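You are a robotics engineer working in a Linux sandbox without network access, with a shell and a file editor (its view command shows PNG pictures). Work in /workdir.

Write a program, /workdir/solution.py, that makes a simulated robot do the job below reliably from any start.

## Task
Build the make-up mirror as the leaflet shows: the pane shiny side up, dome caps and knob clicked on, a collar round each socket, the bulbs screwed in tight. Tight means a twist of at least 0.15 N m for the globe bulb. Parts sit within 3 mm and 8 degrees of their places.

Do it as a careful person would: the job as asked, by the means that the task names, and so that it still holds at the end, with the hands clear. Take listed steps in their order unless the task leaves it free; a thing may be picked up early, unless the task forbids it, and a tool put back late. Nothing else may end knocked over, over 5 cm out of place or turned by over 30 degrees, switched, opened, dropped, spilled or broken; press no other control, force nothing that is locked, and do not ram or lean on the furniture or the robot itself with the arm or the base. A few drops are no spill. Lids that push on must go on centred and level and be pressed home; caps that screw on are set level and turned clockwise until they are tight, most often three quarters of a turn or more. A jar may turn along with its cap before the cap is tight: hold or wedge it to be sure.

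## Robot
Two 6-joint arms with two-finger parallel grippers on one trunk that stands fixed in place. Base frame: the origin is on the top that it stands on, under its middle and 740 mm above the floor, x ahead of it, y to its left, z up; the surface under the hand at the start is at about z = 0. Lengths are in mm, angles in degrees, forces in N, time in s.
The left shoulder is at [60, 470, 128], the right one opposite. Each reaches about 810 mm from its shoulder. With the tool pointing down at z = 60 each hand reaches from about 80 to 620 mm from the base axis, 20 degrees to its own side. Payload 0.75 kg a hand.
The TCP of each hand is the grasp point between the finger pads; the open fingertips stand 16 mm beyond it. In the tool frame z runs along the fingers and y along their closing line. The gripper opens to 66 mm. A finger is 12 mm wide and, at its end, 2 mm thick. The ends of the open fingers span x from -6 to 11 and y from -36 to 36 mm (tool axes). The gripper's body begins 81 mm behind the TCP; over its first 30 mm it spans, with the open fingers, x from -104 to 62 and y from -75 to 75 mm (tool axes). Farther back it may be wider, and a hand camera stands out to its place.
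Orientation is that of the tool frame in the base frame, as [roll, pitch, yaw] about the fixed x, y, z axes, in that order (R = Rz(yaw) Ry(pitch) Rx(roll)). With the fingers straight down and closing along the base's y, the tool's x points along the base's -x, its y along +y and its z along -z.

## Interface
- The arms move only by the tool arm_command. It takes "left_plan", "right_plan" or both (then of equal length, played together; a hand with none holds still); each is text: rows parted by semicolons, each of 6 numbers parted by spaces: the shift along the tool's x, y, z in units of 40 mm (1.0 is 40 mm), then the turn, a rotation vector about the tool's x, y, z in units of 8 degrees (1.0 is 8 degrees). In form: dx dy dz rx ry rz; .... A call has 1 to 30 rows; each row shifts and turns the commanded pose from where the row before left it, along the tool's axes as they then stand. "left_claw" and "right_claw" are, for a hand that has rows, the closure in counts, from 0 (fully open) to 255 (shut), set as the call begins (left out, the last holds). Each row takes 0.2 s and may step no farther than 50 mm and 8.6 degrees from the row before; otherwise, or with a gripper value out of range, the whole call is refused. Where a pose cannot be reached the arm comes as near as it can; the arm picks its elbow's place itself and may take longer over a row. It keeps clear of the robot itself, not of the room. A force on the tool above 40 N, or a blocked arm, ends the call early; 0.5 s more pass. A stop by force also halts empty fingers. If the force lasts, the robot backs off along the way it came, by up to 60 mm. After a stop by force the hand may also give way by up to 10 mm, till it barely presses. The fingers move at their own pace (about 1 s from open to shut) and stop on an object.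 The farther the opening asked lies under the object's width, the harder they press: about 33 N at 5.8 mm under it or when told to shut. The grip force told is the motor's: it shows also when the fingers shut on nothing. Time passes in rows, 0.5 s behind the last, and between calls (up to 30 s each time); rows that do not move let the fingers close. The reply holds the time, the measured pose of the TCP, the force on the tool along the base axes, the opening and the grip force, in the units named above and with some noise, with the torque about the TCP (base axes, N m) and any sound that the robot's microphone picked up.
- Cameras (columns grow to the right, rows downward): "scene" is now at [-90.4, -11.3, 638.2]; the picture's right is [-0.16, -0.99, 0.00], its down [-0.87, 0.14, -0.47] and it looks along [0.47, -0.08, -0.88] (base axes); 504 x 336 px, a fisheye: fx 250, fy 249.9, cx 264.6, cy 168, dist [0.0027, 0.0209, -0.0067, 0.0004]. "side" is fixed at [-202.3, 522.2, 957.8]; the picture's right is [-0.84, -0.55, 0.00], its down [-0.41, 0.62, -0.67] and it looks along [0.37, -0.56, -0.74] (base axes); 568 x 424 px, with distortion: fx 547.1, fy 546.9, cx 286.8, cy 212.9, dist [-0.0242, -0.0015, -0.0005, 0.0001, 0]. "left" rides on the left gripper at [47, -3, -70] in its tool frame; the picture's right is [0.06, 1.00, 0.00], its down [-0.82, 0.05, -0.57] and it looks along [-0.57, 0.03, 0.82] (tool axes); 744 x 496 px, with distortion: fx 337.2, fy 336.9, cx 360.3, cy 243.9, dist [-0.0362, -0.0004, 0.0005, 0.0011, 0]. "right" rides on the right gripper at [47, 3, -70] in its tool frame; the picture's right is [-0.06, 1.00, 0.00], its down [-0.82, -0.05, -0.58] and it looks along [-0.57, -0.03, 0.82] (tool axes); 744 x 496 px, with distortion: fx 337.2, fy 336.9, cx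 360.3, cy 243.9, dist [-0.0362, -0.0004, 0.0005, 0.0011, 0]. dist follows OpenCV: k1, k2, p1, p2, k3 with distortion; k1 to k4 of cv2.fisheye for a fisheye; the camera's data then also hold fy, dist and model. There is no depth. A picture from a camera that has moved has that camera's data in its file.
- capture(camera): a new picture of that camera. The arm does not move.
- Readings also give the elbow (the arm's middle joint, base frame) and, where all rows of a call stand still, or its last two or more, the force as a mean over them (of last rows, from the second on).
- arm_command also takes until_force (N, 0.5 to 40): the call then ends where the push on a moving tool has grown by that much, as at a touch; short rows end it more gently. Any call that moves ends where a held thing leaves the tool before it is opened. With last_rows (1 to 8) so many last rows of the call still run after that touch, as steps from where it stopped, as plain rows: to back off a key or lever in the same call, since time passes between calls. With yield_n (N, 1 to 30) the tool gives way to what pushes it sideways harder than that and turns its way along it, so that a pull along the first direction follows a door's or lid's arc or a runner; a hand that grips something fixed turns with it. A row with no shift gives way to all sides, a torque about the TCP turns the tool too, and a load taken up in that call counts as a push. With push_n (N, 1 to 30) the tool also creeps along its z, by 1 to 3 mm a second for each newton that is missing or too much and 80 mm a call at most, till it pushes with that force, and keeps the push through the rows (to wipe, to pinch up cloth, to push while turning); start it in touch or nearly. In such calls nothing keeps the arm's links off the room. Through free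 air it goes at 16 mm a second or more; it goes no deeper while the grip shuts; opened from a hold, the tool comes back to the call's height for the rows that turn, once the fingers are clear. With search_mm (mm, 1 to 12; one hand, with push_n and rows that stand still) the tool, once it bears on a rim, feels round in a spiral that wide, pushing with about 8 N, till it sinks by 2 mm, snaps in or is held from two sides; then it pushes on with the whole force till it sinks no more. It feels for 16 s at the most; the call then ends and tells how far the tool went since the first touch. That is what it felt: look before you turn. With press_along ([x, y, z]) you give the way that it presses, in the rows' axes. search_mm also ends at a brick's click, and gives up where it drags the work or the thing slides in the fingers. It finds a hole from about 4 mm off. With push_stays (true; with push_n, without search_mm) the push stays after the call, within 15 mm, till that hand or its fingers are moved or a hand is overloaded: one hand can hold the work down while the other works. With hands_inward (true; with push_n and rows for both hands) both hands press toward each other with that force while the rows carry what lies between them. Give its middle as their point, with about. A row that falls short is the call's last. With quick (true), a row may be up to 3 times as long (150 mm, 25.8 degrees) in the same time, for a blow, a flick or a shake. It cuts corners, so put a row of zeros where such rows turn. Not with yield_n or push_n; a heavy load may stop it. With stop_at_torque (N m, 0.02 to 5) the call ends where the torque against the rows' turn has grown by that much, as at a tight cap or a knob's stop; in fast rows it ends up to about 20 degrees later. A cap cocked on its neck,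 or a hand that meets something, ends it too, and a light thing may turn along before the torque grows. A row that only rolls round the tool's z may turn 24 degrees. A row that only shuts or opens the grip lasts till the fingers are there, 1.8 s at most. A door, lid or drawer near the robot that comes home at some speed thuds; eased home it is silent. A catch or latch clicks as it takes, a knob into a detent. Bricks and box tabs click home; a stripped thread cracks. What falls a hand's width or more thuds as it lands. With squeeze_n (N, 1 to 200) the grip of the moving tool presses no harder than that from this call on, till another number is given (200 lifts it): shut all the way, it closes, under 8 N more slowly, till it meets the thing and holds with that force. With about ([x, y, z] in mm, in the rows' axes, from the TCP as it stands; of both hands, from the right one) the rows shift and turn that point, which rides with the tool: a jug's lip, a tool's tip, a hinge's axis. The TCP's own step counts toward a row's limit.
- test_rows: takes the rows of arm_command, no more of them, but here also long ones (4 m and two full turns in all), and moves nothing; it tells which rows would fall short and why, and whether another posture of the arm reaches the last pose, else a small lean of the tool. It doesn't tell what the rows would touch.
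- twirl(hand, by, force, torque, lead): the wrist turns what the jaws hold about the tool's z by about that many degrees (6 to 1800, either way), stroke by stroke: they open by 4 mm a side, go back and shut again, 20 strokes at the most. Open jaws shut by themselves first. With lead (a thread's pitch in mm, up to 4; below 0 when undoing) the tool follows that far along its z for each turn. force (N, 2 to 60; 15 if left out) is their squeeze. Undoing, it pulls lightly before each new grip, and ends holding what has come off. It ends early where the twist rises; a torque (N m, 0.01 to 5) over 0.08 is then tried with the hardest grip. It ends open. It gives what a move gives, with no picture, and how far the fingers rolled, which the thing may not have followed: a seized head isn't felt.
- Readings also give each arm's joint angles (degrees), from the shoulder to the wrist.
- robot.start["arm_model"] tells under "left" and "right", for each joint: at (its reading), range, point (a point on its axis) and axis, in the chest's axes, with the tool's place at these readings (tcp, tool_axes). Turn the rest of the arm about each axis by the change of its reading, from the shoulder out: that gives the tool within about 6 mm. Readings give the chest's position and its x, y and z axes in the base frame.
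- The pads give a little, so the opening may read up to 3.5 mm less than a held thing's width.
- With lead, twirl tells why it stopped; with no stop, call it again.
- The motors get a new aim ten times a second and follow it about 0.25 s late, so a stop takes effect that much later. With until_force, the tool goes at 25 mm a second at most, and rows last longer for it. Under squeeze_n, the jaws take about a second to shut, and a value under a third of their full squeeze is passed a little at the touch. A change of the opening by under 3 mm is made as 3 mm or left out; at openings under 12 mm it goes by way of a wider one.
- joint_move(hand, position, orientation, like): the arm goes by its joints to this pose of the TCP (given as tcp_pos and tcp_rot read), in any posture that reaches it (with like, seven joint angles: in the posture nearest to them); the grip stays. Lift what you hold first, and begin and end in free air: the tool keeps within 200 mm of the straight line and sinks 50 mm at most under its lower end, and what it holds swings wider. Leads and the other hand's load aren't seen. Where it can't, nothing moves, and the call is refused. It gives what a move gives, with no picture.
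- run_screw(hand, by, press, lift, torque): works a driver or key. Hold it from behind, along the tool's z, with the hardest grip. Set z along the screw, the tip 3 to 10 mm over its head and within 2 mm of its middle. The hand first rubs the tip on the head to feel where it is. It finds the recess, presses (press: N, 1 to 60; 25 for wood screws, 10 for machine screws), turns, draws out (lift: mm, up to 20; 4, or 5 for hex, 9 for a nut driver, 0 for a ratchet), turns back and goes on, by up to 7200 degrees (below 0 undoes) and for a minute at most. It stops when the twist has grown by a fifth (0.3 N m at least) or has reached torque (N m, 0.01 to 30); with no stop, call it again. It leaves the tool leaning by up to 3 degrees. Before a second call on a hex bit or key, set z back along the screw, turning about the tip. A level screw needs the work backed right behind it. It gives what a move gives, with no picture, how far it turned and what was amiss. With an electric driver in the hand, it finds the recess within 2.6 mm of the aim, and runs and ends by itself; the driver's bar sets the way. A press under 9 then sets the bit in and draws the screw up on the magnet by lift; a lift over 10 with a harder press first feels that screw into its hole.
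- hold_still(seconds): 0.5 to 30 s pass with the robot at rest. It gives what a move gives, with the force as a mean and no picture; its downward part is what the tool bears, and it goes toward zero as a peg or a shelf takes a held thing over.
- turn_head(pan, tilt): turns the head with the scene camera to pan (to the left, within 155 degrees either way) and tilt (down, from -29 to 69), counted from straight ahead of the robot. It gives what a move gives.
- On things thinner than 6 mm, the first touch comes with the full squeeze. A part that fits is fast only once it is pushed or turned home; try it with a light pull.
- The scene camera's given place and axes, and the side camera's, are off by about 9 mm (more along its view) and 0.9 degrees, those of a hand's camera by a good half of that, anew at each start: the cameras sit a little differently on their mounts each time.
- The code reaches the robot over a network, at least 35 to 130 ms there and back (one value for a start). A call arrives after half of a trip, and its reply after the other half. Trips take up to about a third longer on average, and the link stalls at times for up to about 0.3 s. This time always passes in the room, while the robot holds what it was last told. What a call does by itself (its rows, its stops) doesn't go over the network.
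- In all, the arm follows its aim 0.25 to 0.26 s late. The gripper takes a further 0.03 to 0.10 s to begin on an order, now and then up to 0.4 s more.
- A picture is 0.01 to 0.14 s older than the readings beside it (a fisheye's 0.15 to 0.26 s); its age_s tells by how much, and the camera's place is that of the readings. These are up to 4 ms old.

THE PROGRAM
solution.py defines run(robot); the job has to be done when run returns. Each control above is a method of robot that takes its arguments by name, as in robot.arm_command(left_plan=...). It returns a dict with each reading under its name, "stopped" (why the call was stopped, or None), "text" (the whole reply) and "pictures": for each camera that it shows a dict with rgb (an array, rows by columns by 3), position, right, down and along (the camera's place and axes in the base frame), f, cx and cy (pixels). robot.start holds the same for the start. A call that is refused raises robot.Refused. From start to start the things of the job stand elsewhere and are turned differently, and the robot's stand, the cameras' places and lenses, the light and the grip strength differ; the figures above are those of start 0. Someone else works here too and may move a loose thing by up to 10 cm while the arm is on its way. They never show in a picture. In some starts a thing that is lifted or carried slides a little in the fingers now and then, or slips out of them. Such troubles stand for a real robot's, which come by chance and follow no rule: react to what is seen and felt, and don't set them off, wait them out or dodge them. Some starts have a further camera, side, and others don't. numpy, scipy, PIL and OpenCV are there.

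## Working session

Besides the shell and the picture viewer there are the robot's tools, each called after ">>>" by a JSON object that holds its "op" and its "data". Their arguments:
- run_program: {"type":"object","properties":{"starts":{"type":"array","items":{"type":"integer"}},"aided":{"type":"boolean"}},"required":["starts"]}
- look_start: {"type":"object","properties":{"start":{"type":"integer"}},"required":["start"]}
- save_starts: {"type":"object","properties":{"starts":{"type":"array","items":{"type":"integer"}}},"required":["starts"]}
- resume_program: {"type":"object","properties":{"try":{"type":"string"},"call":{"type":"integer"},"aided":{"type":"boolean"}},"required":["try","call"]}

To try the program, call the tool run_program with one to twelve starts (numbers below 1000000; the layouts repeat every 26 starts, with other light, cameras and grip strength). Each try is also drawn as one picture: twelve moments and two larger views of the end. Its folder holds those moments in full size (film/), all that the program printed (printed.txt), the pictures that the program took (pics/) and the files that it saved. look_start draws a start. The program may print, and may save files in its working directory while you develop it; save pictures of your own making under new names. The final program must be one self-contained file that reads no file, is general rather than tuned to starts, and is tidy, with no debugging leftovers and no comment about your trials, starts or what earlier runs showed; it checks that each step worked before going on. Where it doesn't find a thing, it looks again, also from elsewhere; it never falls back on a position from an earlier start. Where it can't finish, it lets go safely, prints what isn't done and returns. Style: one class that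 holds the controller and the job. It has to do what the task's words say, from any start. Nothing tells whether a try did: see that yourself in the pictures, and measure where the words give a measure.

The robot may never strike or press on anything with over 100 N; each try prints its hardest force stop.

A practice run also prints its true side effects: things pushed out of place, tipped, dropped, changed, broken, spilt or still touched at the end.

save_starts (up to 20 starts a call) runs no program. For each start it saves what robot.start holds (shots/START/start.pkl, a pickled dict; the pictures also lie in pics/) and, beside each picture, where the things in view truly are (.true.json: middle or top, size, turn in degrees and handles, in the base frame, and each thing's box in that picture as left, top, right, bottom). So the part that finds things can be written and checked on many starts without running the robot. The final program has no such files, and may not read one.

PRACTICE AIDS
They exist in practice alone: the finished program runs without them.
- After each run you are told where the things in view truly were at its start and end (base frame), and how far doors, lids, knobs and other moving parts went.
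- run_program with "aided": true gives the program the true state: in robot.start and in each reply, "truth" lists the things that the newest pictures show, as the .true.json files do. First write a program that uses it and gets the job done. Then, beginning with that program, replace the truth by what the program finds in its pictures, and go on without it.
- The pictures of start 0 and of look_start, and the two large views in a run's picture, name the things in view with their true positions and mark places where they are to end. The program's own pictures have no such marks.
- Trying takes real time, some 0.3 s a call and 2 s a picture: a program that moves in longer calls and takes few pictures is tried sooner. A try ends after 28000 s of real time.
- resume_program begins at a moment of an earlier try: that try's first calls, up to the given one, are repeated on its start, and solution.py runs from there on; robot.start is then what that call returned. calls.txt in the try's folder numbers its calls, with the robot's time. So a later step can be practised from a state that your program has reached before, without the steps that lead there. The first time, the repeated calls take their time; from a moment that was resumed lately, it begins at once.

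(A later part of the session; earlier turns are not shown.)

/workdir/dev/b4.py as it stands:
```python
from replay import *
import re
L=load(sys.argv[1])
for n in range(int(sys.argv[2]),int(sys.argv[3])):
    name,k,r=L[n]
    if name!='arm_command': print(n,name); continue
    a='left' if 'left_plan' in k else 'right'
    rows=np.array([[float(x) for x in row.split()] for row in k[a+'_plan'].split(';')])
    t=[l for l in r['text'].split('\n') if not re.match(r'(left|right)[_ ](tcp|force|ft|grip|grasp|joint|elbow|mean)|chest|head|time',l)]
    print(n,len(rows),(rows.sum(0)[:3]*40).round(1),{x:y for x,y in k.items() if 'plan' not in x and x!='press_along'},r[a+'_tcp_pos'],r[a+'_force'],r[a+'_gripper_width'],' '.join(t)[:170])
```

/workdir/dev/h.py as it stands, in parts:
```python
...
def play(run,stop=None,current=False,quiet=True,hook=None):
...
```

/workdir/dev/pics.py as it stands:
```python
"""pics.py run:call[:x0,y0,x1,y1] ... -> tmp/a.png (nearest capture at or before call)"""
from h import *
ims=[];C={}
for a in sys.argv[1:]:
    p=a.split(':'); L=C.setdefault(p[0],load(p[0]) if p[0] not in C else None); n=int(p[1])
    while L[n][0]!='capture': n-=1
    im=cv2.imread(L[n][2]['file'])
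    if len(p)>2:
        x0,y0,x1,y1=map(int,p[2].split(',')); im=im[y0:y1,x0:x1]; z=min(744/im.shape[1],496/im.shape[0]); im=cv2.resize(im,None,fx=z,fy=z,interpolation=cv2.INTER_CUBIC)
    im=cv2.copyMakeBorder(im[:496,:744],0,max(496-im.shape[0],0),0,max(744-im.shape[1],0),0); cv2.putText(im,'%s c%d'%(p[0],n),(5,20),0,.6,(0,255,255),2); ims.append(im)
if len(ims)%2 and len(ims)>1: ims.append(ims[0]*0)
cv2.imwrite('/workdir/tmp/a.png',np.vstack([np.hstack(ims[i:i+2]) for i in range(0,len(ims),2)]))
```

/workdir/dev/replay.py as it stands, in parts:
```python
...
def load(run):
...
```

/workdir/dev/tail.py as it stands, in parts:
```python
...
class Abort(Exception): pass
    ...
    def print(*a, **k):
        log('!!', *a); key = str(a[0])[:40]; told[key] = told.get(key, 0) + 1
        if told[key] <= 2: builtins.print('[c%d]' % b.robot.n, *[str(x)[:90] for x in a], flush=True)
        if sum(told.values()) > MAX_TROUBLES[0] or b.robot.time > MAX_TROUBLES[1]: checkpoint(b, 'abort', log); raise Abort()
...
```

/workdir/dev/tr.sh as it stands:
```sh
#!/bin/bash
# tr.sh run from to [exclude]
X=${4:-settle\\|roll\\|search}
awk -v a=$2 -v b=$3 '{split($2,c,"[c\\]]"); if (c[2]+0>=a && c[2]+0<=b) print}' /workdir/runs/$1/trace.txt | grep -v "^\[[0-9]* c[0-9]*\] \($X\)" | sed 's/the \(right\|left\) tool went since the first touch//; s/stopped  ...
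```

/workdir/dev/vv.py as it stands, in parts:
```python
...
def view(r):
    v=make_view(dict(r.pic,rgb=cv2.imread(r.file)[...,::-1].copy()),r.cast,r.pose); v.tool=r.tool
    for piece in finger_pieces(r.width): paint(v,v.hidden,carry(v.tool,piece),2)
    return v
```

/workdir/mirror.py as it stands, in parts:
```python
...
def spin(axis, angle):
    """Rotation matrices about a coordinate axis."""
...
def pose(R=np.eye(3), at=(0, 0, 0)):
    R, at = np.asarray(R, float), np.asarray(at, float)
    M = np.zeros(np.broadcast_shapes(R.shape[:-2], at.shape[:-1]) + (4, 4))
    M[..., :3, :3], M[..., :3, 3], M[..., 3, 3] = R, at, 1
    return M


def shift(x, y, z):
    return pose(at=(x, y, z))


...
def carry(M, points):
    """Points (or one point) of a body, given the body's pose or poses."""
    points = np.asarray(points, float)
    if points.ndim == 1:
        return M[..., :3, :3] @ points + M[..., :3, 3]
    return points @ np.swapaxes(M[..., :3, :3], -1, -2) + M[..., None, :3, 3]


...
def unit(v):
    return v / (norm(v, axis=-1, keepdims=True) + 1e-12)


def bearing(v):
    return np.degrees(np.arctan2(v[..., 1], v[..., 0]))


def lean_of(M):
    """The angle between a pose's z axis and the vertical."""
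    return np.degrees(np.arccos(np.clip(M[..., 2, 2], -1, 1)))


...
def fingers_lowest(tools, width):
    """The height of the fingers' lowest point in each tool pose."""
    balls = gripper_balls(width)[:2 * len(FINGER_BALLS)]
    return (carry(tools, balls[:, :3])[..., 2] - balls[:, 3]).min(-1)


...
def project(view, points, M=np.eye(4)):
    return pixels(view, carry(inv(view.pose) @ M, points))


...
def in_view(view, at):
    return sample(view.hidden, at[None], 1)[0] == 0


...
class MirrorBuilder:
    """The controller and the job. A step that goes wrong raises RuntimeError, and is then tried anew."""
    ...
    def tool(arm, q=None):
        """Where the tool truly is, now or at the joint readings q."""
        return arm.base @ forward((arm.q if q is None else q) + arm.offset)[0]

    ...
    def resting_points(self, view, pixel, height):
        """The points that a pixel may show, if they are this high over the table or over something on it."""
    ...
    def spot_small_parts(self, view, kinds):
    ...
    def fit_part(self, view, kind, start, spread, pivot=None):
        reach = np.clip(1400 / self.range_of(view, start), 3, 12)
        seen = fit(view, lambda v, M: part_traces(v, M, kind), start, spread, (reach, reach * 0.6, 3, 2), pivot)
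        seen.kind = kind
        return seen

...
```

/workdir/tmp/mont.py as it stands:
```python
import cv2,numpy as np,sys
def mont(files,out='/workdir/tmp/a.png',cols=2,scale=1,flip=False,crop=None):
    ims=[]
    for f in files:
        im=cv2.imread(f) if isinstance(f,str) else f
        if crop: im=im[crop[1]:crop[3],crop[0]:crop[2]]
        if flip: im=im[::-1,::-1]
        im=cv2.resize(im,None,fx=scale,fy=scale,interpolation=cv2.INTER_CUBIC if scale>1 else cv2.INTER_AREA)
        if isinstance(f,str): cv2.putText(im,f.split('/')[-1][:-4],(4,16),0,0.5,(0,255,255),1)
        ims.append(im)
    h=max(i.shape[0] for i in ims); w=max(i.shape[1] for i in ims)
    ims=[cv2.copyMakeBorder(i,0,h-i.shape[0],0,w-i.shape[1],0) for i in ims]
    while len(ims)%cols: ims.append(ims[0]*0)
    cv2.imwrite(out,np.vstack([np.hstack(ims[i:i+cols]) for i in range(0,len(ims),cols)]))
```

```bash
cd /workdir/dev; export OMP_NUM_THREADS=1; cat > d6.py <<'E'
from h import *
import pickle
keep=[]
def hook(m,box):
    ob=m.MirrorBuilder.observe
    def g(s,view,*a):
        n=box.R.n
        if 122<=n<=272: keep.append((n,view,[(p.pose.copy()) for p in s.loose if p.kind is m.CAP]))
        return ob(s,view,*a)
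    m.MirrorBuilder.observe=g
box=play('023_start78',stop=273,hook=hook); m=box.m; b=box.b
truth=lambda n: (291,127,9) if n<200 else (172,119,9) if n<230 else (548,-525,9)
for n,v,ps in keep:
    c=np.array(truth(n),float); at=m.project(v,c)
    if not m.in_view(v,at[None])[0]: continue
    ray=m.unit(c-v.pose[:3,3]); found=[s for s in b.spot_small_parts(v,[m.CAP]) if norm(s.pose[:3,3]-c)<25]
    out='c%d d%.0f el%.0f:'%(n,norm(c-v.pose[:3,3]),np.degrees(np.arcsin(-ray[2])))
    out+=''.join(' found lean%.0f yaw%.0f %.2f'%(m.lean_of(s.pose),m.bearing(s.pose[:3,2]),s.share) for s in found)
    mask=(v.masks['gold']>.5); ys,xs=np.nonzero(mask); k=np.hypot(xs-at[0],ys-at[1])<5500/norm(c-v.pose[:3,3])
    if not k.any(): print(out,'no blob'); continue
    p=b.resting_points(v,(xs[k].mean(),ys[k].mean()),8)
    if not p: print(out,'no point',ray); continue
    p=p[0]; cen=m.shift(0,0,-8)
    up=b.fit_part(v,m.CAP,m.pose(at=p)@cen,(6,6,1,0,0,0)); out+=' | up %.2f z%.1f'%(up.share,up.pose[2,3])
    r=p+(0,0,1); T=[b.fit_part(v,m.CAP,m.pose(m.spin(2,y)@m.spin(1,90),r)@cen,(6,6,1,0,0,10),m.pose(at=r)) for y in range(0,360,15)]
    T.sort(key=lambda s:-s.share); S=[]
    for s in T:
        if all(s.pose[:3,2]@o.pose[:3,2]<.95 for o in S): S.append(s)
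    print(out,' | '.join('yaw%.0f %.2f z%.1f'%(m.bearing(s.pose[:3,2]),s.share,s.pose[2,3]) for s in S[:3]))
E
python d6.py
```

```text
c125 d322 el87: found lean90 yaw-146 0.93 | up 0.73 z-0.0 yaw-148 0.96 z8.9 | yaw40 0.68 z9.0 | yaw-61 0.68 z8.9
c193 d138 el60: | up 0.67 z1.0 yaw-149 1.00 z9.0 | yaw170 0.58 z9.2 | yaw-108 0.53 z9.1
c200 d131 el63: | up 0.00 z0.0 yaw0 0.00 z9.0 | yaw30 0.00 z9.0 | yaw60 0.00 z9.0
c206 d138 el65: | up 0.62 z0.7 yaw-31 0.97 z9.4 | yaw9 0.53 z9.2 | yaw-69 0.52 z9.1
c209 d131 el38: found lean90 yaw150 0.98 | up 0.70 z2.2 yaw149 1.00 z9.5 | yaw-31 1.00 z9.3 | yaw-54 0.53 z9.2
c212 d137 el76: | up 0.55 z0.2 yaw-30 0.92 z9.0 | yaw61 0.59 z9.5 | yaw-121 0.59 z9.4
c215 d322 el87: found lean90 yaw-27 0.93 | up 0.68 z0.0 yaw-27 0.93 z8.9 | yaw-130 0.67 z9.0 | yaw-86 0.63 z9.0
c218 d138 el36: found lean90 yaw149 1.00 | up 0.77 z1.8 yaw-30 1.00 z9.2 | yaw149 0.98 z9.4 | yaw49 0.50 z9.3
c220 d123 el48: found lean0 yaw0 0.70 | up 0.70 z2.4 yaw-29 1.00 z9.5 | yaw149 0.84 z9.4 | yaw-75 0.61 z9.4
c222 d129 el39: found lean90 yaw150 0.94 | up 0.64 z2.4 yaw-30 1.00 z9.5 | yaw150 0.95 z9.7 | yaw8 0.52 z9.3
c224 d124 el48: | up 0.66 z2.4 yaw-31 1.00 z9.3 | yaw149 0.84 z9.3 | yaw-69 0.59 z9.3
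c231 d111 el54: no blob
c237 d113 el52: | up 0.69 z2.7 yaw62 1.00 z9.5 | yaw-118 0.81 z9.6 | yaw21 0.61 z9.7
c239 d127 el75: found lean90 yaw62 0.88 | up 0.56 z0.2 yaw62 0.88 z9.1 | yaw101 0.61 z8.8 | yaw-37 0.55 z9.3
c241 d131 el70: | up 0.58 z0.3 yaw63 0.98 z9.1 | yaw19 0.55 z9.2 | yaw100 0.52 z9.1
c247 d124 el68: | up 0.00 z0.0 yaw0 0.00 z9.0 | yaw30 0.00 z9.0 | yaw60 0.00 z9.0
c254 d128 el69: | up 0.64 z0.3 yaw-98 1.00 z8.8 | yaw-50 0.53 z9.0 | yaw-145 0.50 z9.0
c256 d132 el39: found lean90 yaw83 0.98 | up 0.70 z2.5 yaw-98 1.00 z9.5 | yaw82 0.98 z9.8 | yaw-143 0.55 z9.1
c258 d121 el72: | up 0.61 z0.3 yaw-97 1.00 z9.0 | yaw-145 0.52 z8.9 | yaw-51 0.47 z9.0
c261 d321 el89: found lean90 yaw-98 0.96 | up 0.77 z-0.0 yaw-98 0.96 z8.8 | yaw-165 0.68 z9.0 | yaw-46 0.68 z9.0
c263 d132 el38: found lean90 yaw83 0.97 | up 0.72 z2.2 yaw83 1.00 z9.8 | yaw-97 1.00 z9.5 | yaw-53 0.53 z8.9
c265 d127 el69: | up 0.59 z0.1 yaw-98 1.00 z9.0 | yaw-0 0.58 z10.5 | yaw82 0.52 z9.0
c268 d322 el89: found lean90 yaw-98 0.96 | up 0.68 z-0.1 yaw-99 1.00 z8.9 | yaw90 0.68 z8.9 | yaw-46 0.68 z9.0
c270 d129 el75: | up 0.48 z0.0 yaw-98 0.95 z9.2 | yaw82 0.52 z9.4 | yaw-11 0.50 z9.8
```

```bash
cd /workdir/dev; W=150 ./tr.sh 023_start76 328 345 'roll'; python b4.py 023_start76 331 342 | cut -c1-260; W=330 ./tr.sh 023_start79 760 880 'roll\|settle\|measure\|track\|tighten'| cut -c1-200; grep prepare ../runs/023_start79/trace.txt | cut -c1-500; W=150 ./tr.sh 023_start85 698 720 'roll'
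```

```text
[c330] settle [ 0.37 1.29 -0.53]
[c336] settle [1.67 0.21 1.06]
[c338] !! the fingers closed to 50 mm, not on the collar
[c341] search bulb(344,-215,22|106) bulb(595,-309,23|71) bulb(275,-382,23|71) bulb(183,-293,23|72) bulb(386,-332,23|71) bulb(300,-117,24|70) coll(93,-
[c341] plan collar right at [ 93. -195. -1.] lean 0 tilt 24 cost 12.1 relay [210. -60. 0.]
[c344] settle [ 0.87 -0.96 0.24]
331 6 [ 1.1 -1.1 19.7] {} [80.0, -202.2, 12.9] [2.6, -3.1, 7.1] 56.1 
332 5 [0.8 0.9 1.1] {} [80.0, -202.1, 12.9] [3.4, -5.3, 12.2] 56.1 
333 5 [0.8 0.9 1.1] {} [80.3, -201.6, 12.8] [0.8, -12.2, 13.5] 54.6 
334 5 [0.8 0.5 1.1] {} [80.5, -200.5, 12.9] [6.0, -6.5, 14.2] 57.0 
335 5 [ 0.7 -0.3  1.1] {} [80.5, -200.5, 12.9] [3.7, -13.7, 15.2] 56.7 
336 5 [ 0.7 -0.3  1.1] {} [80.6, -200.3, 12.9] [5.6, -13.3, 19.7] 57.0 
337 1 [0. 0. 0.] {'squeeze_n': 200, 'right_claw': 255} [80.2, -199.6, 13.1] [0.8, 4.1, -2.5] 50.5 stops so far: 1, the hardest at 40 N stopped in row 1 (right hand): the force on the tool passed its limit at 40 N (the readings are from after the stop); the com
338 1 [0. 0. 0.] {'right_claw': 39} [80.0, -199.9, 13.1] [-0.1, -1.2, 0.5] 55.8 stops so far: 1, the hardest at 40 N
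339 5 [ 15.6   2.3 -40.4] {} [79.4, -202.9, 50.8] [-1.0, 0.5, -8.6] 55.8 stops so far: 1, the hardest at 40 N
340 8 [  38.9   11.2 -192.7] {'right_claw': 0} [112.8, -196.7, 245.5] [1.1, 1.6, -4.6] 66.0 stops so far: 1, the hardest at 40 N
341 capture
[c762] press 3 [ 0.16 1.23 100.62] F [ 3.17 -5.03 6.52] w 43.3 
[c764] insert DONE seat 1
[c764] screwing_stance left seat 1 cost 3.6 -160..160
[c800] screw_in DONE
[c839] search 
[c839] !! a bulb is not to be found
[c847] search 
[115 c64] prepare bulb(561,-287,23|71) bulb(343,-239,23|70) bulb(634,-169,21|74) bulb(516,-381,21|68) bulb(248,-164,21|70) coll(170,-133,-0) coll(278,-373,-0) coll(265,-266,-1) coll(353,-358,-1) coll(171,-48,-1) coll(87,-100,-0) dome(309,516,-0) dome(313,346,-0) dome(231,339,-0) dome(58,209,-0) knob(273,442,-0)
[c701] settle [ 0.3 -0.28 -0.88]
[c704] settle [0.14 0.38 0.41]
[c706] pick True w 44.4
[c708] track n 49 share 0.89 z 64.4 lean 77.5
[c708] measure_grip [ 3.19 -0.74 7.72] [ 0.65 -0.52 -0.56]
[c708] !! the bulb cannot be laid down here
[c711] track n 49 share 0.84 z 132.7 lean 2.4
[c711] measure_grip [ 3.05 -0.7 8.1 ] [ 0.67 -0.48 -0.57]
[c711] measure_frame [346.4 47.84 0.08] -90.32
```

```bash
cd /workdir/dev; W=150 ./tr.sh 023_start76 318 331 'roll'; W=200 ./tr.sh 023_start79 839 900 'roll\|settle\|measure\|track\|tighten'; python pics.py 023_start76:329 023_start76:341 023_start85:702 023_start85:708
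```

```text
[c320] settle [0.04 0.4 0.81]
[c322] press 3 [-0.21 -0.93 37.77] F [-0.72 0.61 3.34] w 34.7 
[c323] press 4 [-0.14 -0.85 32.57] F [1.97 0.1 7.34] w 34.7 
[c326] measure_frame [342.47 160.76 0.39] -96.07
[c326] inspect collar 0 done True
[c326] insert DONE seat 0
[c326] plan collar right at [ 92. -194. -0.] lean 0 tilt 24 cost 11.9 relay [210. -60. 0.]
[c330] settle [ 0.37 1.29 -0.53]
[c839] search 
[c839] !! a bulb is not to be found
[c847] search 
[c886] search bulb(549,-34,22|68)
[c886] plan bulb right at [549. -34. 22.] lean 68 tilt 24 cost 17.8 relay [170. 100. 22.5]
[c894] pick True w 43.3
[c900] press 1.5 [-102.59 124.31 29.46] F [1.34 4.71 1.8 ] w 43.3 
```

View /workdir/tmp/a.png

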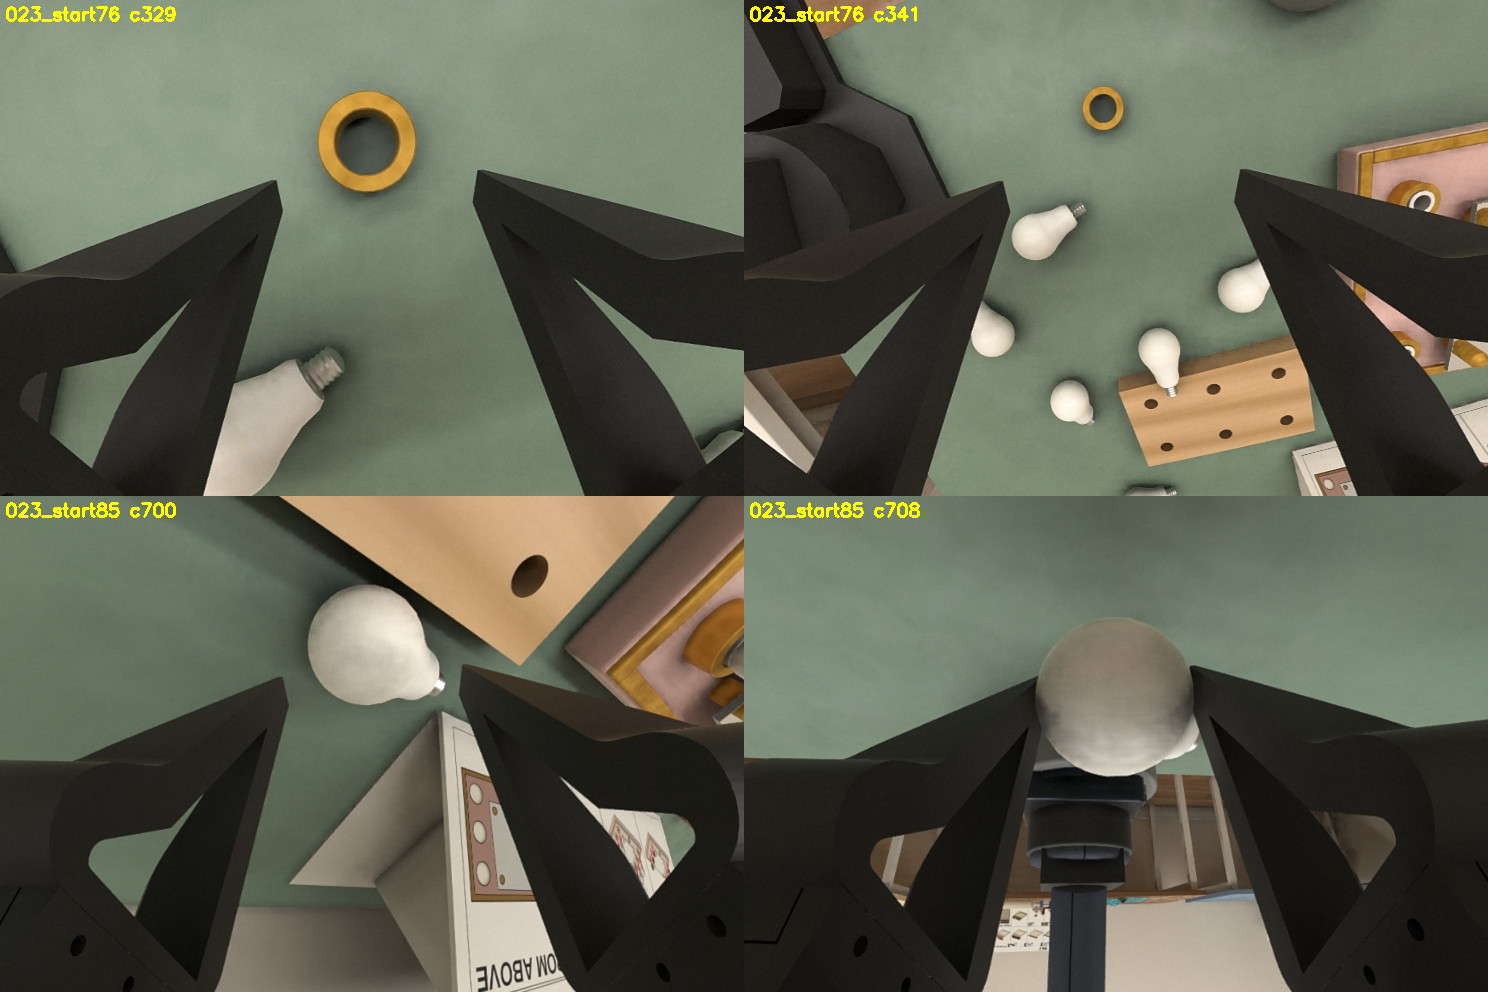

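```bash
cd /workdir/dev; export OMP_NUM_THREADS=1; cat > d7.py <<'E'
from h import *
keep=[]
def hook(m,box):
    fa=m.MirrorBuilder.find_again
    def g(s,view,part):
        old=part.pose.copy(); r=fa(s,view,part); keep.append((box.R.n,r.kind.name,old[:3,3],r.pose[:3,3],getattr(r,'share',0))); return r
    m.MirrorBuilder.find_again=g
box=play('023_start76',stop=337,hook=hook); m=box.m; b=box.b
for k in keep: print(*k)
T=b.tool(b.right); print(T[:3,3],T[2,:3],m.fingers_lowest(T,56),m.carry(T,m.FINGER_CORNERS*(1,28/33,1))[:,2],b.right.q,b.right.offset)
E
python d7.py; cat > d8.py <<'E'
from replay import *
import re
for f in sorted(glob.glob('/workdir/runs/02[23]_*/trace.txt')):
    run=f.split('/')[-2]; L=load(run); out=[]
    for l in open(f):
        m=re.match(r'\[(\d+) c(\d+)\] (\S+) (.*)',l)
        if m and m[3]=='plan': kind=m[4].split()[0]; arm='left' if ' left ' in l else 'right'
        if m and m[3]=='pick' and 'True' in m[4]:
            c=int(m[2]); F=L[c-2][2][arm+'_force']; F2=L[c-1][2][arm+'_force']
            if F[2]>9 or F2[2]>9: out.append('%s c%d %.0f/%.0f'%(kind,c,F[2],F2[2]))
    print(run,out)
E
python d8.py
```

```text
89 dome cap [330.06 473.91  -0.04] [330.51 473.61  -0.03] 0.953125
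107 dome cap [121.89 248.39  -0.04] [121.25 247.87   0.16] 1.0
129 dome cap [116.45 331.98   0.39] [116.61 331.74  -0.18] 0.9047619047619048
149 dome cap [213.23 485.67   0.02] [213.7  485.55  -0.55] 0.873015873015873
171 knob [286.93 439.05  -0.55] [287.01 439.07  -0.53] 0.890625
199 collar [ 267.15 -221.24   -0.4 ] [ 268.14 -220.2    -0.21] 0.944954128440367
222 collar [ 599.13 -157.75   -0.92] [ 599.41 -158.6    -0.79] 0.9626168224299065
249 collar [ 227.7  -134.9    -0.49] [ 225.48 -134.31   -0.93] 0.8482142857142857
288 collar [118.15   0.49  -0.37] [118.85   0.77  -1.12] 0.7631578947368421
306 collar [ 109.87 -122.29   -0.33] [ 108.81 -121.16    0.39] 0.8229166666666666
329 collar [  92.43 -194.28   -0.42] [  93.71 -195.69   -1.15] 0.8157894736842105
[ 103.09 -198.35   17.03] [ 0.41  0.   -0.91] 2.7992857121013133 [6.17 3.11 6.37 3.31] [ 69.23   1.94 137.62  31.77  46.56  65.47] [ 0.   -0.32  0.1   2.22 -0.5  -1.91]
022_start62 []
022_start63 []
022_start64 []
022_start65 []
022_start66 []
022_start67 []
022_start68 ['bulb c506 12/5']
022_start69 []
022_start71 []
022_start72 []
022_start73 []
022_start74 []
023_start75 []
023_start76 []
023_start77 []
023_start78 []
023_start79 []
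023_start80 []
023_start81 []
023_start82 []
023_start83 ['collar c388 13/12']
023_start84 []
023_start85 []
023_start86 []
```

```bash
cd /workdir/dev; export OMP_NUM_THREADS=1; cat > d9.py <<'E'
from h import *
keep=[]; c=np.array([549,-34,22.])
def hook(m,box):
    sb=m.MirrorBuilder.spot_bulbs
    def g(s,view,*a):
        r=sb(s,view,*a); n=box.R.n
        at=m.project(view,c)
        if (n<66 or 800<n) and 0<at[0]<744 and 0<at[1]<496 and m.carry(inv(view.pose),c)[2]>0:
            im=np.clip(view.image[...,::-1]-6,0,255).astype(np.uint8).copy(); cv2.drawContours(im,cv2.findContours(view.hidden,cv2.RETR_LIST,cv2.CHAIN_APPROX_NONE)[0],-1,(255,0,255),1)
            im=cv2.copyMakeBorder(im,60,60,60,60,0)[int(at[1]):int(at[1])+120,int(at[0]):int(at[0])+120]; im=cv2.resize(im,None,fx=2,fy=2)
            cv2.putText(im,'%d %s %s'%(n,'A' if a else '',any(norm(x.pose[:3,3]-c)<20 for x in r)),(2,14),0,.5,(0,255,255),1); keep.append(im)
        return r
    m.MirrorBuilder.spot_bulbs=g
box=play('023_start79',stop=887,hook=hook)
keep+=[keep[0]*0]*(-len(keep)%6); cv2.imwrite('/workdir/tmp/a.png',np.vstack([np.hstack(keep[i:i+6]) for i in range(0,len(keep),6)]))
E
python d9.py
```

```text
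(no output)
```

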